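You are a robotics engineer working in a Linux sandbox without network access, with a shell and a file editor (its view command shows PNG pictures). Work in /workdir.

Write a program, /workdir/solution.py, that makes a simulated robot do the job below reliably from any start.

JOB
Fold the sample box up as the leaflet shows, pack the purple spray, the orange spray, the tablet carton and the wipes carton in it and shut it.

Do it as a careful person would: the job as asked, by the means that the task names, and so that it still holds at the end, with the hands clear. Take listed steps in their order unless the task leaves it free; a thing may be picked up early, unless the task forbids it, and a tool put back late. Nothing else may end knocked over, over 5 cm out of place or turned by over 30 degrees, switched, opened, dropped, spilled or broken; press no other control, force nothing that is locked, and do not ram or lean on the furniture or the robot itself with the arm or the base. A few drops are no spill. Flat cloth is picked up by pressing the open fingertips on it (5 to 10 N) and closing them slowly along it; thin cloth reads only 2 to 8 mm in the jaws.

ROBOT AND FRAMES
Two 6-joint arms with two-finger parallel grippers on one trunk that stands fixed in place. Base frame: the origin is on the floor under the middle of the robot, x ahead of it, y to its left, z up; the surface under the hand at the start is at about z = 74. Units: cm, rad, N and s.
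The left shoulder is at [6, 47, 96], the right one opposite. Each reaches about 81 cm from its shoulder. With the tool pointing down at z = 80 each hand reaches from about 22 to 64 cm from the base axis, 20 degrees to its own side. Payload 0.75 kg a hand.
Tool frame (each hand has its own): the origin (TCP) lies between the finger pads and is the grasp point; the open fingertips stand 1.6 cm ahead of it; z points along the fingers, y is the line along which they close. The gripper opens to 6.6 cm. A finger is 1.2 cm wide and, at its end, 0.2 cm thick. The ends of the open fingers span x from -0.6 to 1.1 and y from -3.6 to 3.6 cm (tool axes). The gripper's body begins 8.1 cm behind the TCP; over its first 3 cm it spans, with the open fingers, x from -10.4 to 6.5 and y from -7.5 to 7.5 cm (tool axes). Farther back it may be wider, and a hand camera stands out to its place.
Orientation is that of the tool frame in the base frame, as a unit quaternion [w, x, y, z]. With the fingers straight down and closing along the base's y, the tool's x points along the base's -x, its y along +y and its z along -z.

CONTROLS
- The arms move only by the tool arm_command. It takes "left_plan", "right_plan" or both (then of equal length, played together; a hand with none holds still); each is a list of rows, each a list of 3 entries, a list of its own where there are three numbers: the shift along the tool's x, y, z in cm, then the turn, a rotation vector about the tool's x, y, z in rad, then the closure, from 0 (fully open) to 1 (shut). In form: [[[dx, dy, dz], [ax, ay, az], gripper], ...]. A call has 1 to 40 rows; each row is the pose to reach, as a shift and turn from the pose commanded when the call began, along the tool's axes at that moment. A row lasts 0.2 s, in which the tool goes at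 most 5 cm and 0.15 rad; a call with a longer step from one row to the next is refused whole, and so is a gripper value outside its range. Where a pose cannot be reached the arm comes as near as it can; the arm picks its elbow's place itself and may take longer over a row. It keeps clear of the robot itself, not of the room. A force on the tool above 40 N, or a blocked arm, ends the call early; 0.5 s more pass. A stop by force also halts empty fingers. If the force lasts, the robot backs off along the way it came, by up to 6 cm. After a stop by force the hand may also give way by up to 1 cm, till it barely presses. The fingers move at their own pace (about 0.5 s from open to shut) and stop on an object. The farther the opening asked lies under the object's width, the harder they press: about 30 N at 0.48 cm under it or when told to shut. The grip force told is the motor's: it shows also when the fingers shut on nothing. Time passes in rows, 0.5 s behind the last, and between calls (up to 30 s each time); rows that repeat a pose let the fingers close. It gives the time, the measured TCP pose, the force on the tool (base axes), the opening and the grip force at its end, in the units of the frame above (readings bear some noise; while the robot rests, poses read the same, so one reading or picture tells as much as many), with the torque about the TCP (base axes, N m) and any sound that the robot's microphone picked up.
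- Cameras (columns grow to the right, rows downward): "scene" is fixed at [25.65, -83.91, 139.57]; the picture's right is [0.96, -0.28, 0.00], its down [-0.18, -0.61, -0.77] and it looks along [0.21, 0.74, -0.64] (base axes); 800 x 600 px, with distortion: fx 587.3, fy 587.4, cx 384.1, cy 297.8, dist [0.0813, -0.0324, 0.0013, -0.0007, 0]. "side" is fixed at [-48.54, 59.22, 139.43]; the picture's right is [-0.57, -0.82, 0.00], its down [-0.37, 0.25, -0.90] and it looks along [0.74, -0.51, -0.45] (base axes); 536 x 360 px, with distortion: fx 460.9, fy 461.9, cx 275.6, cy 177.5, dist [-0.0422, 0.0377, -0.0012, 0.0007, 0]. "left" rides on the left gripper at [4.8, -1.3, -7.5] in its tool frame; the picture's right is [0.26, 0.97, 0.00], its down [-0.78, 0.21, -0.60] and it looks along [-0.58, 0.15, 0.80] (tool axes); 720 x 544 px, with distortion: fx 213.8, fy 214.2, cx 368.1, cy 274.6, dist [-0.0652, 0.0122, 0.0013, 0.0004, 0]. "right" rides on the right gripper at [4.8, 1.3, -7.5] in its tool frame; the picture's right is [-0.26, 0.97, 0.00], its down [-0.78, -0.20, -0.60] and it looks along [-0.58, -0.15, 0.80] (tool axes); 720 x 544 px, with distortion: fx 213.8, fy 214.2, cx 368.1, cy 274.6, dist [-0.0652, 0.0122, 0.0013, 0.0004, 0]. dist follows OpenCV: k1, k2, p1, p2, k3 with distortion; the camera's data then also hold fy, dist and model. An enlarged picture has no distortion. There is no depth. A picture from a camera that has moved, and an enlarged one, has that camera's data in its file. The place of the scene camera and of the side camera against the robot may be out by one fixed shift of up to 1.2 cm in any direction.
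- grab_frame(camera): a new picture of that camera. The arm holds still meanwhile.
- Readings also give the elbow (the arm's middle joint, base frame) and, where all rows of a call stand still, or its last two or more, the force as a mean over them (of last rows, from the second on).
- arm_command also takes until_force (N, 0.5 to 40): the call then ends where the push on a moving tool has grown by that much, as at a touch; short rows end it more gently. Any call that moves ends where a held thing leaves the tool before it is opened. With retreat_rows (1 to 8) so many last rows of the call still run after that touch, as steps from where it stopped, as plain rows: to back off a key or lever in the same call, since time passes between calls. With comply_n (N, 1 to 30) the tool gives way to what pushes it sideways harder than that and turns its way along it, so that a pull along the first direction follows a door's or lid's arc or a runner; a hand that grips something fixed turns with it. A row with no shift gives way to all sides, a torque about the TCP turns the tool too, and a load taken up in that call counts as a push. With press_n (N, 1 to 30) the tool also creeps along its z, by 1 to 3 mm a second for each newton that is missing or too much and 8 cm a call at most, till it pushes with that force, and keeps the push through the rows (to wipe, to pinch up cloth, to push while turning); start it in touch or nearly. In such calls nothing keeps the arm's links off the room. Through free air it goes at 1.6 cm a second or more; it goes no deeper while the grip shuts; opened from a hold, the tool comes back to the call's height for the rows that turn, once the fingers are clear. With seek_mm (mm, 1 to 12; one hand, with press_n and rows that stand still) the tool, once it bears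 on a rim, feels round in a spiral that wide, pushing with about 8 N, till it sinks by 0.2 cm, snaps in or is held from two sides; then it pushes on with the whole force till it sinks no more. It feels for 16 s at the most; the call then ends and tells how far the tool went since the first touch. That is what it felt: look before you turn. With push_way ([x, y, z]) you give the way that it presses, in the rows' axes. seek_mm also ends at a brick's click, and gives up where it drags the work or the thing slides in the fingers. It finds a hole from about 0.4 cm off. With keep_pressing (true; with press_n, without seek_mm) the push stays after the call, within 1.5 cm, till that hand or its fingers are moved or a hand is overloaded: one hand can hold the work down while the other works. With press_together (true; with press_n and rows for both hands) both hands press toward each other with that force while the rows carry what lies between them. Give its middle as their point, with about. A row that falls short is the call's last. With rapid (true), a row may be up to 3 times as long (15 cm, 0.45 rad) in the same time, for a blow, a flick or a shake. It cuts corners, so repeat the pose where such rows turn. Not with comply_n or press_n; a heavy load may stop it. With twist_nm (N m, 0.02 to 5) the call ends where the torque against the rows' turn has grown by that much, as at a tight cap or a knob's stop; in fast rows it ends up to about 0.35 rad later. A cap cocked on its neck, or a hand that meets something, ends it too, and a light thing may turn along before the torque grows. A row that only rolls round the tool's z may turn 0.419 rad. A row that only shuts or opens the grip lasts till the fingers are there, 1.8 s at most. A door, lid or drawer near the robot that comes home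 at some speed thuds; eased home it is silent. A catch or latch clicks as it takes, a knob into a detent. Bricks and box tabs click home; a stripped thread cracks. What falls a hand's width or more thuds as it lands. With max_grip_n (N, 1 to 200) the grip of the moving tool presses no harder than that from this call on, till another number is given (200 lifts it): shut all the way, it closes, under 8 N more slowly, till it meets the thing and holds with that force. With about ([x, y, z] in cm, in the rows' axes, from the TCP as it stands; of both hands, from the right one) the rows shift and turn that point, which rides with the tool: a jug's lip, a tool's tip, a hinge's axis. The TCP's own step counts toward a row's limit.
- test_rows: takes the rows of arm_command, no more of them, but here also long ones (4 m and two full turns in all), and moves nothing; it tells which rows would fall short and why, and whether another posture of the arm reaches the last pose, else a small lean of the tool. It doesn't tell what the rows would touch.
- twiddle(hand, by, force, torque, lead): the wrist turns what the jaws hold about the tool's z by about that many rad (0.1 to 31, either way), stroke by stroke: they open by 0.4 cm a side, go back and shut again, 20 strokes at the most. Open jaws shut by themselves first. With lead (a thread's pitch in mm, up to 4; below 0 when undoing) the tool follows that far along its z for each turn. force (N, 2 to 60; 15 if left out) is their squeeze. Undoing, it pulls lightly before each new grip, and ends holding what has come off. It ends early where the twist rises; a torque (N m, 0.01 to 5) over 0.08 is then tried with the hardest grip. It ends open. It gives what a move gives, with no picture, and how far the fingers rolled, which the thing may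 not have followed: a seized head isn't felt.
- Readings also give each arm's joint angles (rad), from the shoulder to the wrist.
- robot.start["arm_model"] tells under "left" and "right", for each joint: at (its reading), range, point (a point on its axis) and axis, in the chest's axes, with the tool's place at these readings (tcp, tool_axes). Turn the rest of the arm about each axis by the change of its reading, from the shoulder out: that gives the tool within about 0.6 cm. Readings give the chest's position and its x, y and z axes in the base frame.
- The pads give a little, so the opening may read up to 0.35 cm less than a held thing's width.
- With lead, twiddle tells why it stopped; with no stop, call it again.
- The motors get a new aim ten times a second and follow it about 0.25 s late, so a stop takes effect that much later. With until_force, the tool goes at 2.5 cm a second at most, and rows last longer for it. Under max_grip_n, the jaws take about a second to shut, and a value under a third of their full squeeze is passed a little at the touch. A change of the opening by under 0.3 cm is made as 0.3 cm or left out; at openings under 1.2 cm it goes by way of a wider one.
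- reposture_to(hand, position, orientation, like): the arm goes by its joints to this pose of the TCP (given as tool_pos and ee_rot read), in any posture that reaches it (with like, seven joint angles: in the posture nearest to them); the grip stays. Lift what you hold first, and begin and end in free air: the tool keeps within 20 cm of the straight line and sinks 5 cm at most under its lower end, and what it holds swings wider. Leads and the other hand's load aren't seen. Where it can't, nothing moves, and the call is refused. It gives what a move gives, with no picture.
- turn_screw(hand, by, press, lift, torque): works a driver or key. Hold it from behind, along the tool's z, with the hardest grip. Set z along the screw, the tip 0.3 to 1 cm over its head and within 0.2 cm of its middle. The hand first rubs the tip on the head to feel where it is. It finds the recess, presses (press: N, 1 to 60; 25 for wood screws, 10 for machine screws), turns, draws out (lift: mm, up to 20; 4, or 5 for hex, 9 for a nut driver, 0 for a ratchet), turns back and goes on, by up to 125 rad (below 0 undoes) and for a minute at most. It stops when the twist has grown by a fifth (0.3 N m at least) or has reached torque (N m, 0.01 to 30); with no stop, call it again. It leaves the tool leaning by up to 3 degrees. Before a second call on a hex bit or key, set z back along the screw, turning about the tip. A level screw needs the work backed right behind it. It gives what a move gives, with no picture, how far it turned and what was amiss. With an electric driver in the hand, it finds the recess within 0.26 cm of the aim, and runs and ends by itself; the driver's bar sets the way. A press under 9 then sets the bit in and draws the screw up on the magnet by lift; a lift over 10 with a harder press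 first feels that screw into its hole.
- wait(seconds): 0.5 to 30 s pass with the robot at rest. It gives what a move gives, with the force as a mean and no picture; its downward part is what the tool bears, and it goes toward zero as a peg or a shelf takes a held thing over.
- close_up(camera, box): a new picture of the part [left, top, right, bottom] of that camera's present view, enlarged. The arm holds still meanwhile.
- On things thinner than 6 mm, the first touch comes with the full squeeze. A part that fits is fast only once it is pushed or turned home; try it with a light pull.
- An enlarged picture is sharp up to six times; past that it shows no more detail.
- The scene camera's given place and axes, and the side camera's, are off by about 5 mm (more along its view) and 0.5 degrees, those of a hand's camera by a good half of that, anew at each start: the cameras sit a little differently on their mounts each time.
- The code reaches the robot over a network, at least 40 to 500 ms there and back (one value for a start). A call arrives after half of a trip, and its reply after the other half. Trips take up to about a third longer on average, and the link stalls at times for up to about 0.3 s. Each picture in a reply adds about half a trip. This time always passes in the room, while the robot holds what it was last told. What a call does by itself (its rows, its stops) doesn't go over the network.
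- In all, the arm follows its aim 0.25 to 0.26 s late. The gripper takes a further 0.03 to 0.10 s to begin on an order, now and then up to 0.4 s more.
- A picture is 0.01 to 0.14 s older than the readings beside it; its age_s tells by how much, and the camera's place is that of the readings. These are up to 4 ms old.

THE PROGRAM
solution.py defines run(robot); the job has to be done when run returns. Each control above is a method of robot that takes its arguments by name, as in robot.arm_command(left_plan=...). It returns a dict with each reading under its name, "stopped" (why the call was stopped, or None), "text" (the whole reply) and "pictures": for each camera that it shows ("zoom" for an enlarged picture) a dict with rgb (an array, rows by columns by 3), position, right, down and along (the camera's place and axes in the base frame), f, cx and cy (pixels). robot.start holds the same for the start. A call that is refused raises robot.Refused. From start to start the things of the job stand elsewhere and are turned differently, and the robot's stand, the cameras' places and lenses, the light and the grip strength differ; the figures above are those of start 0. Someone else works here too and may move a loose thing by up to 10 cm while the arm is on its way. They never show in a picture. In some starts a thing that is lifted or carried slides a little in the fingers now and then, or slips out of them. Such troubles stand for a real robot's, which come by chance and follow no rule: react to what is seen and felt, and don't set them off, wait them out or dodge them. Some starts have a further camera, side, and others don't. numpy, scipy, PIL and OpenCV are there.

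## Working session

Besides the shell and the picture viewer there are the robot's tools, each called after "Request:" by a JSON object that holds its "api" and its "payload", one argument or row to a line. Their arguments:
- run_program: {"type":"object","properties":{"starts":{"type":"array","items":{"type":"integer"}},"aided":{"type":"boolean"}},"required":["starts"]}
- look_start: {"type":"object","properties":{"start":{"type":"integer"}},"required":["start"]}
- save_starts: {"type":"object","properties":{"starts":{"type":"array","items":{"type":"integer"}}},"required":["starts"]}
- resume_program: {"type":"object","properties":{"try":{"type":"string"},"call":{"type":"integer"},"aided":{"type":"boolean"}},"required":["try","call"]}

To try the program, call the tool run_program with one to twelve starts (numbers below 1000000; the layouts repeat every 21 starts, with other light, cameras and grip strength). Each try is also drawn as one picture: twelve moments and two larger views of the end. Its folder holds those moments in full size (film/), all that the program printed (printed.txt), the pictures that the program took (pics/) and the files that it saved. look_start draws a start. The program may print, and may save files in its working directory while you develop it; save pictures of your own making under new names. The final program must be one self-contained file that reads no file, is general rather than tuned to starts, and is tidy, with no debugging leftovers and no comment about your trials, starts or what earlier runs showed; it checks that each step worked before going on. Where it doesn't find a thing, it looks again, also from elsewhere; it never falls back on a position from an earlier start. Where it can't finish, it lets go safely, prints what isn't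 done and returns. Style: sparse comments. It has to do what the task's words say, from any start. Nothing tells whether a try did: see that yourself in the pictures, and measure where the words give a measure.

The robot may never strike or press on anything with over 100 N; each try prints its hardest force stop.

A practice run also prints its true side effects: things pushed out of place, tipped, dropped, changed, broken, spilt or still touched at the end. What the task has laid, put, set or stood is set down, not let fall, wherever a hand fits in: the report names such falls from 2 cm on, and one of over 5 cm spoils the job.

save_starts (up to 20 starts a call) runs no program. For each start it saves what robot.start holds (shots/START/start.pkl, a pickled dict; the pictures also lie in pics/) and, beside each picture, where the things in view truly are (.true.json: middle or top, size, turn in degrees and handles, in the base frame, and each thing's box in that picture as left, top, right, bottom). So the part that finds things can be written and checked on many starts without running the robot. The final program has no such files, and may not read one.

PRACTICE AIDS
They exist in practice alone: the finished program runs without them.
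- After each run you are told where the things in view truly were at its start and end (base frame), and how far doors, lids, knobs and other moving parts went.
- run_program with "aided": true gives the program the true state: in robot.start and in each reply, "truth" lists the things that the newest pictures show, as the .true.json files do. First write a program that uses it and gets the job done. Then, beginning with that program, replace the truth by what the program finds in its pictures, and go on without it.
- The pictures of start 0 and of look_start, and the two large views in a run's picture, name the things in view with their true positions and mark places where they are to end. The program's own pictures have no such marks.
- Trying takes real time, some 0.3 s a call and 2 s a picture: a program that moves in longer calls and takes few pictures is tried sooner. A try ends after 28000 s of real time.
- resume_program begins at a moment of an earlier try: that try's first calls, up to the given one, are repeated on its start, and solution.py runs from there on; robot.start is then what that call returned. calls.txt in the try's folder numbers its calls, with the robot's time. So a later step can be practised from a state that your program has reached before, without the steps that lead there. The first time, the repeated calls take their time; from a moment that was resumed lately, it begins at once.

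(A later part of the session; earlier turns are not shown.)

```bash
cd /workdir && cat src/f_plan.py src/i_work.py
```

```text
# ---------------------------------------------------------------- choosing and reaching a way to work

Option = namedtuple('Option', 'cost poses folds touches pin args team held', defaults=([], None, None, None, None))
Choice = namedtuple('Choice', 'hand option hold place')
PLATFORM_X, PLATFORM_TOP = 18.5, 88.5
WORK_X, WORK_Y = 58.0, -44.0
LEANS = (0, 12, -12, 24, -24, 34, -34, 42, -42)
DOWN = frame(-UP, EY)
NOTHING = np.zeros((0, 3))


def other(hand):
    return HANDS[hand == 'left']


def attitudes(leans):
    """(lean, orientation) of a hand that points down, leaning and spun every way."""
    return [(lean, about([cosd(heading), sind(heading), 0], lean) @ about(UP, spin) @ DOWN) for lean in leans
            for heading in range(0, 360 if lean else 1, 45) for spin in range(0, 360, 45)]


def hand_corners(pose):
    return np.vstack([finger_corners(pose.w), HOUSING_POINTS]) @ pose.R.T + pose.p


def shifted(pose, by):
    return pose._replace(p=pose.p + by, push=(0, 0, 0))


def lifted(pose, height, load=NOTHING):
    """The pose raised till no part of the hand is lower than height, nor its load much lower."""
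    lowest = min(hand_corners(pose)[:, 2].min(), (load @ pose.R[2]).min(initial=99) + pose.p[2] + 0.9)
    return shifted(pose, UP * max(0.0, height - lowest))


def hand_gap(pose, points):
    return min(housing_gap(pose, points), finger_gap(pose, points))


def standing(point, R, w=0.0):
    """The pose whose fingertips just stand on point."""
    pose = Pose(point - R @ [TIP_X, 0, TIP_Z], R, w)
    return shifted(pose, UP * (point[2] - (finger_corners(w) @ R[2]).min() - pose.p[2]))


class Planner:
    """Picks the hands, their leans and, if need be, a better place for the box; takes the hands there."""

    def __init__(self, body):
        self.body = body
        self.box = self.home = self.table_edge = None
        self.goods, self.packed, self.things, self.platform = {}, {}, NOTHING, PLATFORM_X
        self.caution, self.failed, self.barred, self.nudge = 0.0, [], [], dict.fromkeys(HANDS, 0.0)

    def clear_height(self):
        return 7.8 if self.body.load else max(self.box.top, 4.0) + 2.5

    def hover(self, pose):
        return lifted(pose, self.clear_height())

    def clears_box(self, option):
        others = [n for n in PANELS if n not in option.touches]
        steps = list(zip(option.poses, option.folds))
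        for pose, folds in (steps[0], steps[-1]):
            steps += [(blend(pose, self.hover(pose), f), folds) for f in (0.25, 0.5, 0.75)]
        for pose, folds in steps:
            box = self.box.folded(folds)
            raised = box.points(others)
            if ((HOUSING_POINTS @ pose.R[2]).min() + pose.p[2] < 1.3 or housing_gap(pose, box.points()) < 0.8
                    or finger_gap(pose, raised[raised[:, 2] > 0.5]) < 0.3):
                return False
        return True

    def in_room(self, points, far=WORK_X):
        """Whether the points stay over the near part of the table or over ground that the blank has covered."""
        X, Y, height = self.home.local(points).T
        x, y = points[:, 0] - 0.4 * height, points[:, 1] + 1.3 * height
        return (((x < far) & (y > WORK_Y)) | ((X - 0.4 * height < 15.5) & (Y + 1.3 * height > -33.5) & (y > WORK_Y - 4))).all()

    def clears_room(self, poses):
        return all(self.in_room(hand_corners(pose)) and hand_gap(pose, self.things) > 0.5 for pose in poses)

    def peak(self, hand, poses):
        """The greatest force that will be read on the way through the poses."""
        arm = self.body.arm[hand]
        q = arm.solve(np.array([a.p for a in poses]), np.array([a.R for a in poses]))
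        return arm.reading(q[1:], np.clip(np.diff(q, axis=0) / 0.002, -1, 1), np.array([a.push for a in poses[1:]])).max()

    def strain(self, hand, poses, origins, turns):
        """For each place of the box, how near the arm comes to its stops and to a stop by force (inf: beyond)."""
        arm = self.body.arm[hand]
        p, push = [np.array([getattr(a, part) for a in poses], float) @ turns.transpose(0, 2, 1) for part in ('p', 'push')]
        q = arm.solve(p + origins[:, None], turns[:, None] @ np.array([a.R for a in poses]))
        slack, steps = arm.slack(q).min(1), np.diff(q, axis=1)
        cost, fit = np.full(len(q), np.inf), (slack > 0.06) & (np.abs(steps) < 2.0).all((1, 2))
        if fit.any():
            q, push, ways = q[fit], push[fit], np.clip(steps[fit] / 0.015, -1, 1)
            lesser = np.minimum(np.abs(push[:, :-1]), np.abs(push[:, 1:])) * np.sign(push[:, 1:])
            peak = np.hstack([arm.reading(q[:, :-1], ways, lesser), arm.reading(q[:, 1:], ways, push[:, 1:]),
                              arm.reading(q[:, [0, -1]], np.array([0, 1, -1, 0, 0.5, 0]), 0)]).max(1)
            cost[fit] = ((np.maximum(0.25 - slack[fit], 0) * 6) ** 2 + (np.maximum(peak + self.caution - 28, 0) / 4) ** 3
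                         + np.where(peak < 40, 0, np.inf))
        return cost

    def places(self):
        """Places for the box on ground that it has covered or toward the robot; it can be turned by a raised wall."""
        box, found = self.box, []
        outline = box.points()
        outline = np.vstack([outline[ConvexHull(outline[:, :2]).vertices], outline[::12]])
        yaws = [yaw for yaw in range(-36, 37, 12) if self.raised_walls() and 5 < abs(yaw - box.yaw) < 42]
        for x, y, yaw in itertools.product(np.arange(-14, 13, 2), np.arange(-12, 13, 3), [box.yaw] + yaws):
            there = Box(box.x + x, box.y + y, yaw, box.angles)
            points = there.world(outline)
            if any(np.linalg.norm(there.origin - a.origin) + abs(yaw - a.yaw) / 4 < 3.5 for a in self.barred):
                continue
            if ((x or y or yaw != box.yaw) and there.x > self.table_edge + 5 and points[:, 0].min() > 12
                    and points[:, 1].max() < max(self.home.y + 20, 12) and self.in_room(points)
                    and (not len(self.things) or cKDTree(self.things[:, :2]).query(points[:, :2])[0].min() > 1.5)):
                found.append(there)
        return found

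    def raised_walls(self):
        return [mark for mark in '+-' if self.box.angles['side' + mark] > 66]

    def ranked(self, hand, options, places, toll):
        """(cost for each place of the box, option, its poses from hover to hover) of those in reach, the cheapest first."""
        origins, turns = np.array([box.origin for box in places]), np.array([box.R for box in places])
        found = []
        for option in options:
            poses = [self.hover(option.poses[0]), *option.poses, self.hover(option.poses[-1])]
            cost = option.cost + toll + self.strain(hand, poses, origins, turns)
            cost += 3 * sum(hand == who and np.trace(R.T @ poses[0].R) > 2.97 for who, R in self.failed)
            if option.pin is not None:
                cost[turns[:, 0] @ option.pin + origins[:, 0] < self.table_edge + 1] = np.inf
            if np.isfinite(cost.min()):
                corners = np.vstack([hand_corners(pose) for pose in poses])
                low = corners[corners[:, 2] < PLATFORM_TOP - TABLE]
                cost[(low @ turns[:, 0].T).min(0, initial=99) + origins[:, 0] < self.platform] = np.inf
            if np.isfinite(cost.min()):
                found.append((cost, option, poses))
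        return sorted(found, key=lambda entry: entry[0].min())

    def choose(self, options, hands=HANDS, holds=None, may_shift=True):
        """The best way to do one of the options, with the other hand at one of the holds if any are given."""
        verdicts = {}
        cost, choice = self.search(options, hands, holds, [self.box], verdicts)
        if cost > 2.5 and may_shift:
            choice = self.search(options, hands, holds, self.places(), verdicts, cost)[1] or choice
        if not choice:
            raise Trouble('no hand can get there')
        return choice

    def search(self, options, hands, holds, places, verdicts, best=np.inf):
        toll = np.array([0 if box is self.box else 2 + 0.1 * np.linalg.norm(box.origin - self.box.origin)
                         + 0.02 * abs(box.yaw - self.box.yaw) for box in places])
        pairs = []
        for hand in hands if places else ():
            work = self.ranked(hand, options, places, toll)
            rest = self.ranked(other(hand), holds, places, 0) if holds is not None and work else [(0 * toll, None, [])]
            costs = np.array([b[0] for b in rest]).reshape(-1, len(places))
            pairs += [(least, hand, a, b) for a in work for b, least in zip(rest, (a[0] + costs).min(1)) if least < best]

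        def usable(option):
            if id(option) not in verdicts:
                verdicts[id(option)] = option is None or self.clears_box(option)
            return verdicts[id(option)]

        choice, patience = None, 4000
        for least, hand, (cost, option, poses), (more, hold, held) in sorted(pairs, key=lambda pair: pair[0]):
            if least >= best or not patience:
                break
            if hold and hold.team != option.team or not (usable(option) and usable(hold)):
                continue
            patience -= 1
            if hold and any(hands_gap(a, b) < 2.0 for b in held[:2] for a in poses[:option.held][::-1]):
                continue
            cost = cost + more
            for k in np.argsort(cost)[:30]:
                if cost[k] < best and self.clears_room(places[k].poses(poses + held)):
                    best, choice = cost[k], Choice(hand, option, hold, places[k])
        return best, choice

    def go(self, hand, poses, step=2.0, **options):
        """Move through poses that are given in the box's frame."""
        self.body.move({hand: [a._replace(p=a.p + UP * self.nudge[hand]) for a in self.box.poses(poses)]}, step, **options)

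    def route(self, hand, goal):
        """A way to a pose in free air, by the joints and over the box."""
        arm = self.body.arm[hand]
        height = TABLE + (self.clear_height() if self.box else 15.0) - 0.3
        load = self.body.load.get(hand, NOTHING)
        start = lifted(self.body.pose(hand), height, load)
        a, b = arm.solve(start.p, start.R), arm.solve(goal.p, goal.R)
        if min(arm.slack(a), arm.slack(b)) < 0:
            raise Trouble(f'the {hand} arm cannot get over the box')
        steps = np.linspace(0, 1, int(np.abs(b - a).max() / 0.24) + 2)[1:-1]
        return [start] + [lifted(Pose(*arm.place(a + (b - a) * f), start.w + (goal.w - start.w) * f), height, load)
                          for f in steps] + [goal]

    def travel(self, hand, goal):
        arm, self.nudge[hand] = self.body.arm[hand], 0.0
        for tries_left in (2, 1, 0):
            self.body.rezero(hand)
            try:
                return self.body.move({hand: self.route(hand, goal)}, step=3.8, swing=0.125)
            except Stopped as why:
                if not tries_left or 'passed its limit' not in str(why):
                    raise
                print(why) #DEBUG
                self.draw_in(hand)
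            finally:
                arm.trail = []

    def draw_in(self, hand):
        """Raise the arm and bend it, one joint at a time, since their friction adds up in a stretched arm."""
        arm = self.body.arm[hand]
        for change in np.diag([0, -0.22, 0.26, 0, 0, 0])[1:3]:
            self.body.rezero(hand)
            self.body.move({hand: [Pose(*arm.place(arm.q + change * f), arm.want.w) for f in (0.25, 0.5, 0.75, 1)]}, 3.8)

    def park(self, hand):
        """Take the hand aside, with its camera on the work."""
        side = self.body.arm[hand].side
        goal = Pose(np.array([26.0, 36.0 * side, 97.0]), about(EY, -16) @ about(EX, -42 * side) @ DOWN)
        if np.linalg.norm(self.body.pose(hand).p - goal.p) > 3:
            self.travel(hand, goal)

    def make_way(self, hand, goal):
        there = self.body.pose(other(hand))
        if min(hands_gap(a, there) for a in self.route(hand, goal)) < 2.0:
            self.park(other(hand))

    def come_over(self, hand, pose):
        """Bring the hand over a pose that is given in the box's frame; the other one makes way if need be."""
        goal = self.box.poses([self.hover(pose)])[0]
        self.make_way(hand, goal)
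        self.travel(hand, goal)


# ---------------------------------------------------------------- working on the box

class Worker:
    """What folding and packing have in common: getting ready, pressing, moving the box and getting over a failed move."""

    def __init__(self, eyes):
        self.eyes, self.plan, self.body = eyes, eyes.plan, eyes.body
        self.chosen, self.worked = (HANDS[1], DOWN), []

    def see(self, hand, expected=()):
        """Look what has become of the creases that have been worked."""
        self.plan.box = self.plan.box.folded(dict(expected))
        self.eyes.look(hand, self.worked)
        self.worked = []

    def prepare(self, make_options, hands=HANDS, make_holds=lambda: None, drags=3):
        """Choose how to work, move the box if that helps, come over the place and look once more."""
        self.eyes.watch_goods()
        self.plan.barred = []
        for drags_left in range(drags, -3, -1):
            choice = self.plan.choose(make_options(), hands, make_holds(), drags_left > 0)
            if choice.place is not self.plan.box:
                self.drag(choice.place)
                continue
            before, self.chosen = self.plan.box, (choice.hand, choice.option.poses[0].R)
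            if choice.hold:
                self.plan.come_over(other(choice.hand), choice.hold.poses[0])
            else:
                self.plan.park(other(choice.hand))
            self.plan.come_over(choice.hand, choice.option.poses[0])
            self.see(choice.hand)
            if np.linalg.norm(self.plan.box.origin - before.origin) < 1.0:
                self.plan.come_over(choice.hand, choice.option.poses[0])
                if choice.hold:
                    self.plan.come_over(other(choice.hand), choice.hold.poses[0])
                return choice
        raise Trouble('the box does not stay where it is put')

    def attempt(self, action, *args):
        """Do a step; if it goes wrong, get both hands clear and look again."""
        try:
            return action(*args)
        except Trouble as why:
            print(why)
            self.plan.platform += 1.5 * ("robot's body" in str(why))
            self.plan.caution = min(self.plan.caution + 0.7 * ('passed its limit' in str(why)), 4.0)
            self.plan.failed.append(self.chosen)
            for hand in (self.chosen[0], other(self.chosen[0])):
                self.get_clear(hand)
            self.see(self.chosen[0])

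    def until(self, done, action, tries):
        self.plan.failed = []
        for _ in range(tries):
            if done():
                return True
            self.attempt(action)
        return done()

    def get_clear(self, hand):
        """Go back along the way that the hand has come, then up."""
        arm = self.body.arm[hand]
        trail = arm.trail
        for _ in range(4):
            self.body.rezero(hand)
            here = self.body.pose(hand)
            apart = [np.linalg.norm(a.p - here.p) + 10 * angle_between(a, here) for a in trail]
            trail = trail[:np.argmin(apart)] if trail else []
            back = [here] + [a._replace(w=max(a.w, here.w), push=np.multiply(a.push, 0.5)) for a in trail[::-2]]
            try:
                return self.body.move({hand: back + [lifted(back[-1], TABLE + self.plan.clear_height())]})
            except Trouble as why:
                print(why)
            finally:
                arm.trail = []

    def come_down(self, hand, pose, stop=0.8):
        self.body.arm[hand].trail = []
        self.plan.go(hand, [self.plan.hover(pose), shifted(pose, UP * (stop + 1.5)), shifted(pose, UP * stop)], 3.0)

    def feel(self, hand, way):
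        """Go that way and feel for what is under its end; the hand's next poses are shifted to suit."""
        self.plan.go(hand, [shifted(pose, 0) for pose in way] + [way[-1]._replace(push=-UP * 7)], step=0.5)
        miss = self.body.pose(hand).p[2] - self.body.arm[hand].want.p[2]
        note(f'   miss {hand} {miss:.2f}') #DEBUG
        if miss > 0.75:
            raise Stopped(f'the {hand} hand has come down on something')
        self.plan.nudge[hand] = np.clip(miss, -0.45, 0.45)

    def press(self, hand, pose, force, wide=None):
        """Press on the card under a pose; the hand may come down more widely open."""
        self.come_down(hand, wide or pose, 0.5 if wide else 0.8)
        self.feel(hand, [shifted(pose, UP * 0.3)] * 2 * bool(wide) + [pose])
        self.plan.go(hand, [pose._replace(push=-UP * force)], step=0.5)

    def hold_down(self, choice, force=HOLD_FORCE):
        self.press(other(choice.hand), choice.hold.poses[0], force)

    def let_up(self, hand):
        pose = self.body.arm[hand].want
        self.body.arm[hand].trail = []
        self.body.move({hand: [shifted(pose, UP * 0.6), lifted(pose, TABLE + self.plan.clear_height())]}, 3.0)
        self.body.arm[hand].trail = []

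    def drag(self, place):
        """Move the box by a raised wall or, as long as there is none, by pressing on its floor."""
        box, walls = self.plan.box, self.plan.raised_walls()
        grips = wall_grips(walls, 0) if walls else [
            Option((lean / 30) ** 2, [standing(UP * CARD, about(UP, spin) @ about(EY, lean) @ DOWN, 5.0)._replace(push=-UP * 9)], [{}])
            for spin, lean in itertools.product(range(0, 360, 45), LEANS)]
        options = [grip._replace(poses=[grip.poses[0], box.local_pose(place.poses(grip.poses)[0])]) for grip in grips]
        choice = self.plan.search(options, HANDS, None, [box], {})[1]
        if not choice:
            return self.plan.barred.append(place)
        hand, option, *_ = choice
        start, self.chosen = option.poses[0], (hand, option.poses[0].R)
        self.plan.park(other(hand))
        self.plan.come_over(hand, start)
        self.see(hand)
        self.plan.come_over(hand, start)
        end = self.plan.box.local_pose(place.poses([start])[0])
        if walls:
            self.worked = ['side' + option.team] if self.plan.box.angles['front'] < 80 else []
            self.come_down(hand, start)
            self.plan.go(hand, [start] + [start._replace(w=0.0)] * 2 + [end._replace(w=0.0)] * 2 + [end] * 2, 1.5, max_grip_n=200)
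        else:
            self.press(hand, start, 9)
            self.plan.go(hand, [end], step=1.0)
        self.plan.box = Box(place.x, place.y, place.yaw, self.plan.box.angles)
        self.let_up(hand)
        self.see(hand)
        note(f' drag {hand} to ({place.x:.1f},{place.y:.1f},{place.yaw:.0f})', ['side+', 'side-']) #DEBUG
```

```bash
cd /workdir && cat src/g_moves.py
```

```text
# ---------------------------------------------------------------- the moves that fold card

PIN_FORCE, HOLD_FORCE, MOST_TILT = 22.0, 18.0, 46.0
YIELD, SET = 15.0, 0.62
FRONT_CHAIN = ['front', 'rim', 'inner']
LOCKED = {'front': 90.0, 'rim': 79.0, 'inner': 100.0}


def rest_of(bent):
    """Where a crease comes to rest after it has been bent that far."""
    return SET * max(bent - YIELD, 0)


class Section:
    """A cut across a chain of parallel creases: s runs outward from the first one, h up from the table."""

    def __init__(self, chain, along, lean, side):
        self.chain, self.along, self.lean, self.side = chain, along, lean, side
        panel = PANELS[chain[0]]
        self.out = panel.out
        self.axis = np.cross(self.out, UP)
        self.foot = panel.hinge * [1, 1, 0] + self.axis * along
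        last = PANEL_POINTS[chain[-1]] - self.foot
        self.lengths = np.diff([(PANELS[name].hinge - self.foot) @ self.out for name in chain]
                               + [(last[np.abs(last @ self.axis) < 0.8] @ self.out).max()])

    def faces(self, angles):
        """Points (panel, face, place along it, s and h) on the outer and the inner face of each panel."""
        a = np.cumsum([angles[name] for name in self.chain])
        ways, normals = np.column_stack([cosd(a), sind(a)]), np.column_stack([-sind(a), cosd(a)])
        spans = ways * self.lengths[:, None]
        middles = (np.cumsum(spans, 0) - spans + [0, CARD / 2])[:, None] + np.linspace(0, 1, 49)[:, None] * spans[:, None]
        return np.stack([middles + normals[:, None] * face for face in (-CARD / 2, CARD / 2)], 1)

    def place(self, tip, tilt, w, force=0.0, finger=-1):
        """The pose with the inner (-1) or the outer (1) fingertip at tip."""
        R = about(self.axis, tilt) @ about(self.out, self.lean) @ frame(-UP, self.out * self.side)
        return tip_pose(self.foot + self.out * tip[0] + UP * tip[1], R, w, finger * self.side, -UP * force)

    @staticmethod
    def reach(points, tip, tilt):
        """How far points are from the inner fingertip along the jaws and up the finger."""
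        s, h = (np.reshape(points, (-1, 2)) - tip).T
        return s * cosd(tilt) + h * sind(tilt), h * cosd(tilt) - s * sind(tilt)

    def width(self, points, tip, tilt):
        """The opening at which the outer finger touches."""
        across, up = self.reach(points, tip, tilt)
        return (across - TIP_THICK - FACE_LEAN * np.maximum(up, 0))[up > -0.05].max(initial=0)


class Stroke(Section):
    """One finger pins the panel beside a crease; the other takes the flap's edge and the hand rolls over the pin."""
    LEVEL = -3.6

    def __init__(self, box, chain, goal, along, lean=0, side=1):
        super().__init__(chain, along, lean, side)
        self.name, self.start = chain[0], box.angles[chain[0]]
        faces = self.faces(box.angles)
        self.flat, self.extra = self.start < 7, 0.0
        self.pin = np.array([max(faces[..., 0].max() + (0.5 if self.flat else 0.8) - OPEN - TIP_THICK, 0.45 - self.lengths[0]), CARD])
        self.course = self.plan_course(max(goal, self.start + 2.0))
        self.bent = self.course[-1][0]

    def plan_course(self, goal):
        """(fold, tilt, opening) such that the edge never has to slide up the finger."""
        depth = self.reach(self.faces({self.name: self.start})[0, 0, -1], self.pin, self.LEVEL)[1][0]
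        course, tilt = [], self.LEVEL
        for angle in np.linspace(self.start, goal, int((goal - self.start) / 4) + 2):
            faces = self.faces({self.name: angle})[0]
            span = faces[0, -1] - self.pin
            left = depth * np.interp(angle - self.start, (0, 50), (1, 0.85))
            sticking = np.degrees(np.arctan2(span[1], span[0]) - np.arcsin(min(left / np.hypot(*span), 1)))
            if sticking > (31 if self.flat else 40 + 9 * (angle > 105)):
                break
            tilt = min(max(tilt, sticking, angle - 85), MOST_TILT)
            across, up = self.reach(faces, self.pin, tilt)
            if course and (across + FACE_LEAN * up)[up > 0].min(initial=9) < 0.5:
                break
            course.append((angle, tilt, self.width(faces, self.pin, tilt)))
        return course

    def pose(self, tilt, w, force=0.0, inward=0.0):
        return self.place(self.pin, tilt, w)._replace(push=-UP * force - self.out * inward)

    def pressed(self, angle, tilt, w, tighter=0.0):
        """The push is least while the hand rolls far over, where the arm's friction adds most to it."""
        force = np.interp(angle, (70, 110), (PIN_FORCE - 1, 17)) + self.extra
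        pose = self.pose(tilt, w, force, np.interp(angle, (20, 90), (3, 1.5)))
        return pose._replace(w=w - tighter)

    def way_out(self, w):
        tilt = self.course[-1][1]
        if self.bent < 100:
            return [self.pose(tilt, min(w + more, OPEN), 12) for more in (0.3, 0.6, 0.9)]
        return [self.pose(tilt, max(w, 4.0), 10), self.pose(min(tilt, 26), OPEN, 6)]

    def option(self, cost, lean, side):
        self.lean, self.side = lean, side
        keys = [(self.start, self.LEVEL, OPEN), self.course[len(self.course) // 2], self.course[-1]]
        return Option(cost, [self.pressed(*key) for key in keys] + self.way_out(self.course[-1][2])[-1:],
                      [{self.name: a} for a in [key[0] for key in keys] + [max(rest_of(self.bent), self.start)]],
                      [self.name, PANELS[self.name].parent], self.foot + self.out * self.pin[0], (self.along, lean, side))


class Prise(Section):
    """The outer finger, leaning back like a ramp, slips under the front flap and lifts it."""
    TILT, DEPTH, RAMP = -40, 1.6, 54

    def __init__(self, along, lean, side):
        super().__init__(FRONT_CHAIN, along, lean, side)
        self.states = [{'front': a, 'rim': min(a / 2, 12), 'inner': min(a / 2, 12)} for a in np.linspace(7, 58, 13)]
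        tips = [np.array([11.2, 0.15]), np.array([9.3, 0.15])]
        for state in self.states:
            steep = max(sum(state.values()), self.RAMP)
            tips.append(self.faces(state)[-1, 0, -1] - self.DEPTH * np.array([cosd(steep), sind(steep)]) + [0.16, -0.13])
        self.poses = [self.place(tip, self.TILT, 5.0, finger=1) for tip in tips]
        self.states = [{}, {}] + self.states

    def option(self, cost, team):
        keys = [0, 1, 8, -1]
        return Option(cost, [self.poses[k] for k in keys], [self.states[k] for k in keys], FRONT_CHAIN, None, self, team=team)


class Roll(Section):
    """The inner finger takes the inner wall over; the outer one follows behind the front wall, at the gap."""
    # front fold, top fold, tilt, depth, gap, push
    KEYS = [(55, 25, -26, 1.6, -9, 6), (86, 34, -22, 1.5, -9, 6), (85, 64, -16, 1.3, 0.6, 12), (84, 95, -10, 1.2, 0.6, 13),
            (86, 122, -4, 1.2, 0.3, 14), (89, 150, 5, 1.2, 0, 8), (91, 180, 5, 1.2, 0, 0)]

    def __init__(self, box, along, lean, side):
        super().__init__(FRONT_CHAIN, along, lean, side)
        front, top = box.angles['front'], box.angles['rim'] + box.angles['inner']
        keys = [(front, top, -26, 1.5, -9, 0)] + [key for key in self.KEYS if key[0] + key[1] > front + top + 15]
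        self.poses, self.states = [], []
        for f in np.linspace(0, len(keys) - 1, 5 * len(keys) - 4):
            front, top, tilt, depth, gap, push = [np.interp(f, range(len(keys)), column) for column in zip(*keys)]
            state = {'front': front, 'rim': min(0.75 * top, 90), 'inner': max(0.25 * top, top - 90)}
            faces, steep = self.faces(state), max(front + top, 112 + tilt)
            tip = faces[-1, 0, -1] - depth * np.array([cosd(steep), sind(steep)]) - [TIP_THICK * (steep > 180), 0]
            pose = self.place(tip, tilt, np.clip(self.width(faces, tip, tilt) + gap, 0.3, OPEN))
            self.poses.append(pose._replace(push=push * (UP * cosd(steep) - self.out * sind(steep))))
            self.states.append(state)
        self.poses.insert(0, shifted(self.poses[0], self.out * 1.2))
        self.states.insert(0, self.states[0])

    def option(self, cost):
        keys = [0, *range(6, len(self.poses), 5)]
        return Option(cost, [self.poses[k] for k in keys], [self.states[k] for k in keys],
                      FRONT_CHAIN + ['fore ear+', 'fore ear-'], None, self)


def lid_state(total):
    back = np.interp(total, (50, 100), (50, 90)) if total > 50 else total
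    return {'back': back, 'lid': total - back}


class Lift:
    """The hand takes a wing, which pivots between the fingertips, and draws the back wall up by it."""

    def __init__(self, box, mark, side, top, tilt):
        self.args, wing, sign = (mark, side, top, tilt), 'wing' + mark, int(mark + '1')
        self.states, self.poses = [], []
        for f in np.linspace(0, 1, 19):
            state = {'back': box.angles['back'] * (1 - f) + top * f, 'lid': box.angles['lid'] * (1 - f) + 3 * f}
            point = box.folded(state).at(wing, [11.3 * sign, -19.8, CARD / 2])
            R = about(-EX, tilt * f - 10 * (1 - f)) @ frame(-UP, EX * side)
            outward = UP * sind(state['back']) - EY * cosd(state['back'])
            self.states.append(state)
            self.poses.append(Pose(point - R @ [TIP_X, 0, TIP_Z], R, 0.0, 2 * outward))

    def option(self, cost):
        keys = [0, 9, 18, 10]
        return Option(cost, [self.poses[k]._replace(w=2.5 * (k in (0, 10))) for k in keys], [self.states[k] for k in keys],
                      ['wing' + self.args[0]], None, self.args, team=self.args[2])


class Push(Section):
    """Shut fingers take the lid over from behind, then back the box while its flap is tucked in."""
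    AJAR = 150

    def __init__(self, box, lean, side, tilt):
        super().__init__(['back', 'lid'], 0, lean, side)
        self.tilt, self.lid = tilt, box.angles['lid']
        self.start = min(box.angles['back'] + self.lid - 9, self.AJAR - 20)
        self.first = shifted(self.pose(self.start), self.out * 3.0)

    def state(self, total):
        lid = max(lid_state(total)['lid'], self.lid)
        return {'back': total - lid, 'lid': lid}

    def pose(self, total, force=0.0):
        tilt = np.interp(total, (50, 110), (self.tilt, -32))
        steep, depth = max(total, 112 + tilt), np.interp(total, (40, 95, 118), (3.8, 3.0, 6.0))
        tip = self.faces(self.state(total))[1, 0, -1] - depth * np.array([cosd(steep), sind(steep)])
        return self.place(tip + [0.2 * sind(steep), 0], tilt, 0.0)._replace(
            push=force * (UP * cosd(total) - self.out * sind(total)))

    def sweep(self, start, end):
        return [self.pose(total, 2) for total in np.linspace(start, end, int((end - start) / 4) + 2)]

    def behind(self, s, h=4.2, force=0.0):
        return self.place((s, h), -32, 0.0)._replace(push=-self.out * force)

    def option(self, cost):
        keys = np.linspace(self.start, self.AJAR, 4).tolist()
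        return Option(cost, [self.first] + [self.pose(a) for a in keys] + [self.behind(0.2)],
                      [{}] + [self.state(a) for a in keys + [self.AJAR]], ['back', 'lid', 'flap'], None, self)


class Tuck(Section):
    """The hand holds the box by its rim, then straddles the lid's edge and steers the flap in behind the front wall."""
    TILT, SPAN, ON_FLAP = -29, 3.5, -30.6

    def __init__(self, box, lean, side, tilt):
        super().__init__(['front'], 0, lean, side)
        self.box, self.tilt, rest = box, tilt, box.angles['flap']
        self.rim = self.place((-0.35, 5.15), tilt, 0.0, HOLD_FORCE, finger=1)
        self.ready = self.place((4.0, 13.0), -40, self.SPAN, finger=1)
        self.catch = [self.pose(Push.AJAR, rest, gap=2.0), self.pose(Push.AJAR, rest), self.pose(Push.AJAR + 2, rest + 4, 2)]
        self.keys = [(Push.AJAR + 2, rest + 4, 2), (155, max(85, rest + 4), 4), (158, 104, 6), (168, 104, 6)]

    def pose(self, total, flap, force=0.0, gap=0.0):
        there = self.box.folded({**lid_state(total), 'flap': flap})
        _, y, h = there.at('flap', [0, self.ON_FLAP, -gap - TIP_THICK])
        return self.place((y - self.foot[1], h), self.TILT, self.SPAN, finger=1)._replace(push=there.frames['flap'][0][:, 2] * force)

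    def on_lid(self, total, force=0.0, gap=0.0):
        _, y, h = self.box.folded(lid_state(total)).at('lid', [0, -25.3, -gap - 0.1])
        return self.place((y - self.foot[1], h), np.interp(total, (168, 171, 180), (self.TILT, -15, 4)), self.SPAN, force)

    def option(self, cost):
        return Option(cost, [self.rim, self.ready, self.catch[0], self.pose(*self.keys[-1]), self.on_lid(180, 10)],
                      [{}] + [lid_state(Push.AJAR)] * 2 + [{**lid_state(total), 'flap': 108} for total in (168, 180)],
                      ['lid', 'flap', 'rim', 'front', 'inner'], None, self)


def ear_pose(box, ear, angle, R, gap=0.0):
    """The pose in which the shut fingers touch an ear from outside when it stands at that angle."""
    panel, there = PANELS[ear], box.folded({ear: angle})
    point = there.at(ear, [np.sign(panel.hinge[0]) * 12.55, panel.hinge[1] + panel.out[1] * 4.2, 0])
    outward = -there.frames[ear][0][:, 2]
    pose = standing(point, R)
    tip = finger_corners(0)[finger_corners(0)[:, 2] > 0] @ R.T + pose.p
    upper = finger_corners(0)[finger_corners(0)[:, 2] == FINGER[4, 2]] @ R.T + pose.p
    part = 1.5 / np.maximum(upper[:, 2] - tip[:, 2], 1.5)
    shape = np.vstack([tip, tip + (upper - tip) * part[:, None]])
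    return shifted(pose, outward * (gap - ((shape - point) @ outward).min()))


def floor_holds(spots, folds=({},)):
    """Ways to press on the box's floor with shut fingers."""
    return [Option((lean / 40) ** 2 + 0.2 * rank, [standing(np.array([*spot, CARD]), R)._replace(push=-UP * HOLD_FORCE)]
                   * len(folds), folds, pin=np.array([*spot, 0.0]))
            for rank, spot in enumerate(spots) for lean, R in attitudes((0, 18, 32, 44))]


def wall_grips(marks, tilt):
    """Ways to take a side wall between the fingers."""
    found = []
    for mark, along, lean, side in itertools.product(marks, (0, -3, 3), LEANS, (1, -1)):
        cut = Section(['side' + mark], along, lean, side)
        R = about(cut.axis, tilt) @ about(cut.out, lean) @ frame(-UP, cut.out * side)
        pose = standing(cut.foot - cut.out * 2 * sind(tilt) + UP * 2.0, R)._replace(w=5.0)
        found.append(Option((lean / 30) ** 2, [pose, shifted(pose, UP * 3)], [{}], cut.chain, team=mark))
    return found
```

```bash
cd /workdir && cat src/j_fold.py src/l_job.py exp/hybrid.py
```

```text
# ---------------------------------------------------------------- folding

SIDES, FORE_EARS, REAR_EARS, WINGS = [[name + '+', name + '-'] for name in ('side', 'fore ear', 'rear ear', 'wing')]


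class Folder(Worker):
    def angle(self, *names):
        return sum(self.plan.box.angles[name] for name in names)

    def stroke(self, name, spots, goal):
        """Roll a flap toward the angle goal, as far as one stroke goes."""
        def options():
            strokes = [Stroke(self.plan.box, [name], goal, along) for along in spots]
            return [stroke.option(0.1 * rank + (lean / (12 if stroke.flat else 30)) ** 2, lean, side)
                    for rank, stroke in enumerate(strokes) for lean in LEANS for side in (1, -1)]

        hand, option, *_ = self.prepare(options)
        stroke, go = Stroke(self.plan.box, [name], goal, *option.args), self.plan.go
        peak = self.plan.peak(hand, self.plan.box.poses([stroke.pressed(*key) for key in stroke.course]))
        stroke.extra = np.clip(33 - self.plan.caution - peak, -5, 6)
        wide = stroke.pose(stroke.LEVEL, OPEN)
        near = wide if stroke.flat else stroke.pose(stroke.LEVEL, stroke.course[0][2] + 0.2)
        ears = [ear for ear in CREASES if PANELS[ear].parent == name and stroke.bent > 135]
        self.worked = [name] + ears
        note(f'stroke {hand} {name} {option.args} plan {stroke.bent:.0f} peak {peak:.0f}') #DEBUG
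        self.press(hand, near, PIN_FORCE + stroke.extra, None if stroke.flat else wide)
        # as the jaws close about their middle, the pin takes the card along
        stroke.foot = stroke.foot + stroke.out * (near.w - stroke.course[0][2]) / 2
        if stroke.flat:
            biting = [(0, stroke.LEVEL + more, stroke.course[0][2]) for more in (0, 0, 0, 0.5, 1.0, 1.6, 2.4)]
            grip = 46 / stroke.lengths[0] + min(len(self.plan.failed), 4)
            go(hand, [stroke.pressed(*key)._replace(w=4.6) for key in biting + stroke.course[2:]], max_grip_n=grip)
        else:
            early = [stroke.pressed(*key, 0.6) for key in stroke.course if key[0] - key[1] < 70]
            late = [stroke.pressed(*key, 0.2) for key in stroke.course[len(early):]]
            for poses, grip in ((early[:1] * 3 + early, 5.5), (late, 28)):
                if poses:
                    go(hand, poses, max_grip_n=grip)
        note(f'  op {self.body.opening(hand)}({stroke.course[-1][2]:.2f}) {self.body.squeeze(hand):.0f}N', [name]) #DEBUG
        self.body.arm[hand].want = self.body.arm[hand].want._replace(w=self.body.opening(hand))
        go(hand, stroke.way_out(self.body.opening(hand)), max_grip_n=200)
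        self.let_up(hand)
        self.see(hand, {name: max(rest_of(stroke.bent), stroke.start)})
        if self.angle(name) < min(stroke.start + 3, 7):
            self.plan.failed.append(self.chosen)
        return stroke.bent

    def crease(self, name, low, high, bend, most):
        """Bend a crease again and again, but no farther than most, till it rests between low and high degrees."""
        wanted, self.plan.failed, utmost = (low + high) / 2, [], 0
        goal = min(wanted / SET + YIELD, most - 6)
        for _ in range(12):
            if self.angle(name) >= low or utmost == 2:
                break
            if (self.attempt(bend, goal) or 0) > goal - 3:
                utmost += goal == most
                goal = min(goal + (wanted - self.angle(name)) / SET, most)
        if self.angle(name) < low - 15:
            raise Trouble(f'the {name} does not stay up')

    def raise_flap(self, name, spots, low, high):
        self.crease(name, low, high, lambda goal: self.stroke(name, spots, goal), 171)

    def sweep_ear(self, ear, goal):
        """One hand holds the floor down; the other's shut fingers take the ear round."""
        def sweep(R, count):
            box = self.plan.box
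            angles = np.linspace(box.angles[ear], goal, count)
            return [ear_pose(box, ear, angles[0], R, 0.9)] + [ear_pose(box, ear, a, R) for a in angles[1:]], angles

        def options():
            found = []
            for lean, R in attitudes((0, 18, 32)):
                poses, angles = sweep(R, 4)
                found.append(Option((lean / 30) ** 2, poses, [{ear: a} for a in angles], [ear, PANELS[ear].parent], None, R))
            return found

        end = PANELS[ear].out[1]
        spots = [(0, -end * 4), (-np.sign(PANELS[ear].hinge[0]) * 4, -end * 3), (0, -end * 7), (0, 0)]
        choice = self.prepare(options, HANDS, lambda: floor_holds(spots))
        self.worked = [PANELS[ear].parent, ear]
        note(f'sweep {choice.hand} {ear} plan {goal:.0f}') #DEBUG
        self.hold_down(choice)
        poses, angles = sweep(choice.option.args, 16)
        self.come_down(choice.hand, poses[0])
        self.plan.go(choice.hand, poses, step=1.0)
        note('  bent', self.worked) #DEBUG
        self.plan.go(choice.hand, [a for a, angle in zip(poses, angles) if angle > rest_of(goal) - 25][::-1], step=1.5)
        self.let_up(choice.hand)
        self.let_up(other(choice.hand))
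        self.see(choice.hand, {ear: rest_of(goal)})
        return goal

    def fold_ear(self, ear, low=85):
        self.crease(ear, low, 108, lambda goal: self.sweep_ear(ear, goal), 183)

    def straighten(self, side):
        """Pinch a side wall upright."""
        hand, option, *_ = self.prepare(lambda: wall_grips(side[-1], 3))
        grip, self.worked = option.poses[0], [side]
        note(f'straighten {hand} {side}') #DEBUG
        self.come_down(hand, grip)
        self.plan.go(hand, [grip, grip._replace(w=0.0), grip._replace(w=0.0), grip], max_grip_n=200)
        self.let_up(hand)
        self.see(hand, {side: 89})

    def prise_front(self):
        """One hand lifts the box by a side wall, so that the other gets a finger under the front flap."""
        def options():
            return [Prise(along * sign, lean, side).option((lean / 30) ** 2 + (8 - along) / 3, mark)
                    for mark, sign in (('+', 1), ('-', -1)) for along in (8.0, 2.5) for lean in LEANS[:7] for side in (1, -1)]

        choice = self.prepare(options, HANDS, lambda: wall_grips('+-', 0))
        hand, holder, poses, go = choice.hand, other(choice.hand), choice.option.args.poses, self.plan.go
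        self.worked = ['front'] + SIDES
        note(f'prise {hand} {choice.hold.team} {choice.option.args.along} {choice.option.args.lean}') #DEBUG
        self.come_down(hand, poses[0])
        go(hand, poses[:1])
        grip = choice.hold.poses[0]
        self.come_down(holder, grip)
        shut = grip._replace(w=0.0)
        go(holder, [grip, shut, shut, shifted(shut, UP * 2.8)], step=1.0, max_grip_n=200)
        go(hand, poses[1:2], step=0.7)
        go(holder, [shut, shut._replace(push=-UP * 14)], step=1.0)
        note('  down', FRONT_CHAIN + SIDES) #DEBUG
        go(hand, poses[2:], step=1.0)
        note('  up', FRONT_CHAIN + SIDES + FORE_EARS) #DEBUG
        go(hand, poses[-2:4:-1] + [shifted(poses[5], EY * 2.5)], step=1.5)
        self.let_up(hand)
        go(holder, [shut, grip, grip])
        self.let_up(holder)
        self.see(hand, {'front': rest_of(58)})

    def roll_front(self):
        """Take the front wall up and the inner wall over, and press it down till its tabs click."""
        def options():
            return [Roll(self.plan.box, 0, lean, side).option((lean / 30) ** 2) for lean in LEANS for side in (1, -1)]

        choice = self.prepare(options, HANDS, lambda: floor_holds([(0, -3), (0, -5.5), (4, -3), (-4, -3)]))
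        hand, chosen, go, clicks = choice.hand, choice.option.args, self.plan.go, self.body.clicks
        roll = Roll(self.plan.box, chosen.along, chosen.lean, chosen.side)
        self.worked = FRONT_CHAIN + SIDES + FORE_EARS
        note(f'roll {hand} {chosen.lean}') #DEBUG
        self.hold_down(choice, PIN_FORCE)
        self.come_down(hand, roll.poses[0])
        for first in range(2, len(roll.poses), 5):
            go(hand, roll.poses[first:first + 5], step=1.0, max_grip_n=30)
            note(f'  op {self.body.opening(hand)} {self.body.squeeze(hand):.0f}N', self.worked) #DEBUG
        pinch = roll.poses[-1]._replace(w=0.3)
        go(hand, [pinch] * 3)
        go(hand, [pinch] * 3, max_grip_n=10)
        for force, depth in ((13, 0), (18, 0.3), (22, 0.7), (22, 1.2)):
            go(hand, [shifted(pinch, -UP * depth)._replace(push=-UP * force)] * 2)
            note(f'  seat op {self.body.opening(hand)} clicks {self.body.clicks}', FRONT_CHAIN) #DEBUG
            if self.body.clicks >= clicks + 2:
                self.worked = []
                self.plan.box = self.plan.box.folded({**LOCKED, **dict.fromkeys(SIDES + FORE_EARS, 90.0)})
                break
        go(hand, [shifted(pinch, -UP * depth)._replace(w=2.4)] * 2, max_grip_n=200)
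        self.let_up(hand)
        self.let_up(other(hand))
        self.see(hand, {'front': 50, 'rim': 54, 'inner': 59} if self.worked else {})

    def close_front(self):
        for side in SIDES:
            if self.angle(side) < 86:
                self.attempt(self.straighten, side)
        if self.angle('front') < 12:
            self.prise_front()
        else:
            self.roll_front()

    def lift_lid(self):
        """Bend the back wall's crease, so that it is the first to give when the lid is pushed."""
        def options():
            return [Lift(self.plan.box, mark, side, top, top - less).option(((88 - top) / 8) ** 2 + (top - less) / 30)
                    for mark, side, top, less in itertools.product('+-', (1, -1), (88, 78, 68), (62, 54, 46))]

        def holds():
            return [hold._replace(team=top) for top in (88, 78, 68)
                    for hold in floor_holds([(0, -2), (-5, -1), (5, -1), (-5.5, 2), (5.5, 2)], [{}, {'back': top, 'lid': 5}, {}])]

        choice = self.prepare(options, HANDS, holds)
        hand, go = choice.hand, self.plan.go
        lift, self.worked = Lift(self.plan.box, *choice.option.args), ['back', 'lid']
        note(f'lift {hand} {lift.args}') #DEBUG
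        self.hold_down(choice)
        grip = shifted(lift.poses[0], 0)
        self.come_down(hand, grip._replace(w=2.5))
        go(hand, [grip._replace(w=2.5)] + [grip] * 5, max_grip_n=12)
        go(hand, lift.poses, step=1.5)
        note(f'  top op {self.body.opening(hand)}', self.worked + WINGS + REAR_EARS) #DEBUG
        loose = shifted(lift.poses[10], 0)._replace(w=2.5)
        go(hand, lift.poses[:9:-1], step=1.5)
        go(hand, [loose, loose, shifted(loose, -loose.R[:, 2] * 4)], step=1.5, max_grip_n=200)
        self.plan.box = self.plan.box.folded({'back': rest_of(lift.args[2]) - 15})
        self.let_up(hand)
        self.let_up(other(hand))
        self.see(hand)

    def pushes(self):
        return [Push(self.plan.box, lean, side, tilt).option((lean / 30) ** 2 + (tilt + 55) / 20)
                for lean in LEANS[:7] for side in (1, -1) for tilt in (-55, -45)]

    def tucks(self):
        return [Tuck(self.plan.box, lean, side, tilt).option((lean / 30) ** 2 + abs(tilt + 46) / 10)
                for lean in LEANS[:7] for side in (1, -1) for tilt in (-46, -54)]

    def place_for_shutting(self):
        """Move the box, while it is empty, to where its lid can be shut."""
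        self.eyes.watch_goods()
        self.plan.barred = []
        for _ in range(4):
            place = self.plan.choose(self.pushes(), ['right'], self.tucks()).place
            if place is self.plan.box:
                break
            self.drag(place)
        return True

    def push_lid(self):
        """The right hand takes the lid over and then backs the box; the left one tucks the flap in and presses the lid home."""
        choice = self.prepare(self.pushes, ['right'], self.tucks)
        go, chosen, tuck, poses = self.plan.go, choice.option.args, choice.hold.args, self.plan.box.poses
        push, self.worked = Push(self.plan.box, chosen.lean, chosen.side, chosen.tilt), ['back', 'lid', 'flap']
        note(f'push {chosen.lean} {chosen.tilt} {tuck.lean} {tuck.tilt}', self.worked + WINGS + REAR_EARS) #DEBUG
        self.hold_down(choice)
        self.come_down('right', push.first)
        go('right', push.sweep(push.start, Push.AJAR), step=1.5)
        note('  ajar', self.worked + WINGS) #DEBUG
        go('left', [shifted(tuck.rim, UP * 0.4), shifted(tuck.rim, [0, 3.5, 2.0]), tuck.ready])
        self.plan.nudge['left'] = 0.0
        go('left', tuck.catch, step=1.0)
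        go('right', [push.place((-5.0, 12.0), -32, 0.0), push.behind(1.5, 8.0), push.behind(1.5), push.behind(0.3)], step=1.5)
        note('  caught', self.worked) #DEBUG
        trim = np.zeros(3)
        for keys in (tuck.keys[1:3], tuck.keys[3:]):
            way = [tuck.pose(*key) for key in keys]
            for _ in range(3):
                self.body.move({'left': poses([pose._replace(p=pose.p + trim) for pose in way]),
                                'right': poses([push.behind(0.15, force=3.5)])}, step=0.5)
                way = way[-1:]
                short = np.minimum(way[0].p - self.plan.box.local(self.body.pose('left').p), 0) * [0, 1, 1]
                note(f'  tuck {short}', self.worked) #DEBUG
                if short.min() > -0.25:
                    break
                trim = trim + 0.7 * short
        self.body.move({'left': poses([tuck.on_lid(total, 4) for total in (169, 171, 174)]), 'right': poses([push.behind(0.3)])}, step=0.5)
        note('  rolled', self.worked) #DEBUG
        go('left', [tuck.on_lid(180, 7)], step=1.0)
        go('left', [tuck.on_lid(182, 12)] * 2)
        note('  pressed', self.worked + WINGS) #DEBUG
        go('right', [push.behind(2.0), push.behind(4.0, 14.0)])
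        go('left', [tuck.on_lid(180), tuck.on_lid(180, gap=7)], step=1.0)
        self.plan.box = self.plan.box.folded({**lid_state(180), 'flap': 86})
        for hand in HANDS:
            self.plan.park(hand)
        self.body.read(self.body.robot.wait(seconds=10))
        self.worked = ['lid']
        self.see('left')

    def fold(self):
        """The leaflet's steps up to the open box."""
        for side in SIDES:
            self.raise_flap(side, (0, 3, -3, 5.5, -5.5), 87, 101)
        for ear in FORE_EARS + REAR_EARS:
            self.fold_ear(ear)
        if not self.until(lambda: self.angle('front') > 84 and self.angle('rim', 'inner') > 168, self.close_front, 7):
            raise Trouble('the front wall does not lock')
        for wing in WINGS:
            self.raise_flap(wing, (0, 2, -2), 86, 98)
        # a flap that springs back this far rubs on the front wall, which is what keeps the lid shut
        self.raise_flap('flap', (0, 3, -3), 54, 68)
        self.until(lambda: self.angle('back', 'lid') > 22, self.lift_lid, 4)
        if not any(self.attempt(self.place_for_shutting) for _ in range(3)):
            raise Trouble('the box cannot be put where its lid can be shut')

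    def shut(self):
        if not self.until(lambda: self.angle('back', 'lid') > 175, self.push_lid, 5):
            raise Trouble('the lid does not stay shut')


# ---------------------------------------------------------------- the job

def give_up(packer):
    """Set down what is held and take both hands off the work."""
    try:
        if packer.held and packer.has(*packer.held):
            packer.put(in_box=False)
        for hand in HANDS if packer.plan.box else ():
            packer.get_clear(hand)
            packer.plan.park(hand)
    except Trouble as why:
        print(why)


def run(robot):
    eyes = Eyes(Planner(Body(robot)))
    folder, packer = Folder(eyes), Packer(eyes)
    steps = [('finding the box', eyes.survey), ('folding it', folder.fold), ('packing it', packer.pack), ('shutting it', folder.shut)]
    for index, (_, step) in enumerate(steps):
        try:
            step()
        except Trouble as why:
            print(f"{why}; not done: {', '.join(name for name, _ in steps[index:])}")
            return give_up(packer)
    print('the box is folded, packed and shut')


# ================= debugging harness (truth-checked vision, logging, dumps)
import pickle, time, builtins
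TRUE = {'front': 'front wall', 'rim': 'wall top', 'inner': 'inner wall', 'back': 'back wall', 'lid': 'lid', 'flap': 'lid flap'}
for m, sd in (('+', 'left'), ('-', 'right')):
    TRUE.update({'side' + m: sd + ' side', 'fore ear' + m: sd + ' front ear', 'rear ear' + m: sd + ' back ear', 'wing' + m: sd + ' lid wing'})
np.set_printoptions(precision=2, suppress=True, linewidth=200)
ALL_VIEWS, OVERRIDE = True, True
class Spy:
    def __init__(s, robot):
        s.robot, s.start, s.Refused, s.T, s.t, s.n = robot, robot.start, robot.Refused, {}, 0, 0
        s.mock = type(robot).__name__ == 'Mock'; s.take(robot.start)
    def take(s, r):
        s.T.update({t['name']: t for t in r.get('truth', [])}); s.t = r.get('time_s', s.t)
        for p in r.get('pictures', {}).values(): p['call'] = s.n
    def __getattr__(s, name):
        def call(**k):
            s.n += 1; r = getattr(s.robot, name)(**k); s.take(r); return r
        return call
def true_box():
    T = SPY.T
    if 'sample box' not in T: return None
    return Box(*T['sample box']['centre'][:2], wrap(T['sample box']['yaw'] - 180), {k: T.get('sample box ' + n, {'now': 0})['now'] for k, n in ((k, TRUE[k]) for k in CREASES)})
def true_item(kind):
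    g = SPY.T.get(kind.name)
    return g and Item(kind, *g['centre'][:2], g['yaw'] + 90 * bool(kind.grasp))
def brief(box, names=None):
    return f'({box.x:.1f},{box.y:.1f},{box.yaw:.0f}) ' + ' '.join(f'{k}={v:.0f}' for k, v in box.angles.items() if (k in names if names is not None else abs(v) > 1))
def note(text, names=None, item=None):
    if names is not None and true_box(): text += ' | ' + brief(true_box(), names)
    if item and true_item(item.kind):
        g = true_item(item.kind); text += f" | err {item.x - g.x:.1f},{item.y - g.y:.1f},{wrap(item.yaw - g.yaw, 360 if g.round else 180):.0f} true {g.x:.1f},{g.y:.1f},{SPY.T[g.kind.name]['centre'][2]},{g.yaw:.0f} tilt {SPY.T[g.kind.name]['tilt']}"
    with open('log.txt', 'a') as f: f.write(f'{SPY.n:4d} {SPY.t:4.0f} {text}\n')
def print(*a):
    note('!! ' + ' '.join(map(str, a))[:300])
    if str(a[0]).startswith('the box is') or 'not done' in str(a[0]): builtins.print(*a)
def dump(what):
    with open('dump.pkl', 'ab') as f: pickle.dump(what, f)
def recipe(v):
    return dict(v.recipe, slack=v.slack)
PlainEyes = Eyes
class Eyes(PlainEyes):
    def view(self, camera, picture=None):
        picture = picture or self.robot.grab_frame(camera=camera)['pictures'][camera]
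        v = super().view(camera, picture)
        v.recipe = dict(camera=camera, call=picture.get('call'), white=self.white[camera], R=v.R, t=v.t, parts=self.robot_parts(camera), q=camera in HANDS and self.body.arm[camera].q)
        return v
    def debug(self, what):
        if true_box():
            note(f'home {brief(self.plan.box)}', [])
    def survey(self):
        if SPY.mock:
            self.plan.home = self.plan.box = true_box(); self.plan.table_edge = SPY.robot.edge
            for h in HANDS:
                self.plan.park(h)
                for pose in self.lookouts(h, 11): self.visit(h, pose)
                self.plan.park(h)
            return
        super().survey()
        def tell():
            note(f'surveyed {brief(self.plan.box)} {self.plan.box.yaw:.2f} edge {self.plan.table_edge} fixed {list(self.fixed)} n {[self.sighted(h) for h in HANDS]} misfit {np.sqrt((self.misfit[39:] ** 2).mean()):.2f}', [])
            for h in HANDS: note(f'   {h} {self.errors[h] * np.repeat([57.3, 57.3, 1, 57.3, 1, 57.3], 3)}')
        tell()
        dump(dict(what='survey', errors=dict(self.errors), fixed=self.fixed, home=vars(self.plan.home), edge=self.plan.table_edge, sightings=[tuple(s) for s in self.sightings], truth=true_box() and vars(true_box())))
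    def look(self, hand, changed=()):
        if SPY.mock:
            if 'front' in changed and 'rim' in changed: self.plan.box = self.plan.box.folded(LOCKED)
            self.plan.box = self.plan.box.stepped(np.random.randn(17) * np.repeat([0.1, 0.3], [3, 14]) * SPY.robot.noise)
            return
        guess, cache, source = self.plan.box, [], PlainEyes.views(self, hand)
        def views(hand):
            for v in source:
                cache.append(v); yield v
        self.views, t0, lost = views, time.process_time(), False
        try: super().look(hand, changed)
        except Trouble:
            lost = True
            if not (OVERRIDE and true_box()): raise
        used = len(cache)
        while ALL_VIEWS and changed and len(cache) < len(self.fixed) + 2: cache.append(next(source))
        got, true = self.plan.box, true_box()
        dump(dict(what='look', guess=(guess.x, guess.y, guess.yaw, guess.angles), true=true and (true.x, true.y, true.yaw, true.angles), changed=list(changed), views=[recipe(v) for v in cache], used=used))
        if not true: return note(f'   look {used} {brief(got, changed)}')
        err = np.array([got.x - true.x, got.y - true.y, got.yaw - true.yaw]) - self.bias
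        off = {n: round(got.angles[n] - true.angles[n]) for n in CREASES if abs(got.angles[n] - true.angles[n]) > 4}
        bad = lost or np.abs(err[:2]).max() > 0.5 or abs(err[2]) > 2
        if changed or bad or off: note(f'   look {used} {"BAD " * bool(bad)}{"LOST " * lost}{err} {off or ""}', changed)
        if OVERRIDE and bad: self.plan.box = Box(*(np.array([true.x, true.y, true.yaw]) + self.bias), got.angles)
        if OVERRIDE: self.plan.box = self.plan.box.folded({n: true.angles[n] for n, e in off.items() if abs(e) > 6 + 4 * (n not in changed)})
    def bias(self):
        home, true = self.plan.home, self.true_home
        return np.array([home.x - true.x, home.y - true.y, home.yaw - true.yaw])
    def __init__(self, planner):
        super().__init__(planner); self.true_home = true_box()
plain_spot, plain_run = spot, run
def spot(views, kind):
    if SPY.mock: return SPY.robot.items.setdefault(kind, true_item(kind))
    item = plain_spot(views, kind)
    dump(dict(what='spot', kind=kind.name, got=item and tuple(item[1:]), true=SPY.T.get(kind.name), views=[recipe(v) for v in views]))
    return item
def run(robot):
    global SPY
    SPY = Spy(robot)
    if SPY.mock:
        plain_put, plain_forget = Packer.placing, Packer.forget_load
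        def placing(self, *a):
            r = plain_put(self, *a); self.slot = r[1] and r[1].args; return r
        def forget(self):
            it = self.slot; d = self.plan.box.R @ EY * max(self.plan.box.local(it.points())[:, 1].max() - 5.8, 0) * self.within(it, 8.2, 7.3, 6.95)
            robot.items[self.held[1]] = it._replace(x=it.x - d[0], y=it.y - d[1]); plain_forget(self)
        Packer.placing, Packer.forget_load, Packer.has = placing, forget, lambda *a: True
        Eyes.view = lambda *a: None
    try: plain_run(SPY)
    except Exception:
        import traceback
        note('CRASH ' + traceback.format_exc()); builtins.print('CRASH', traceback.format_exc().splitlines()[-1])
```

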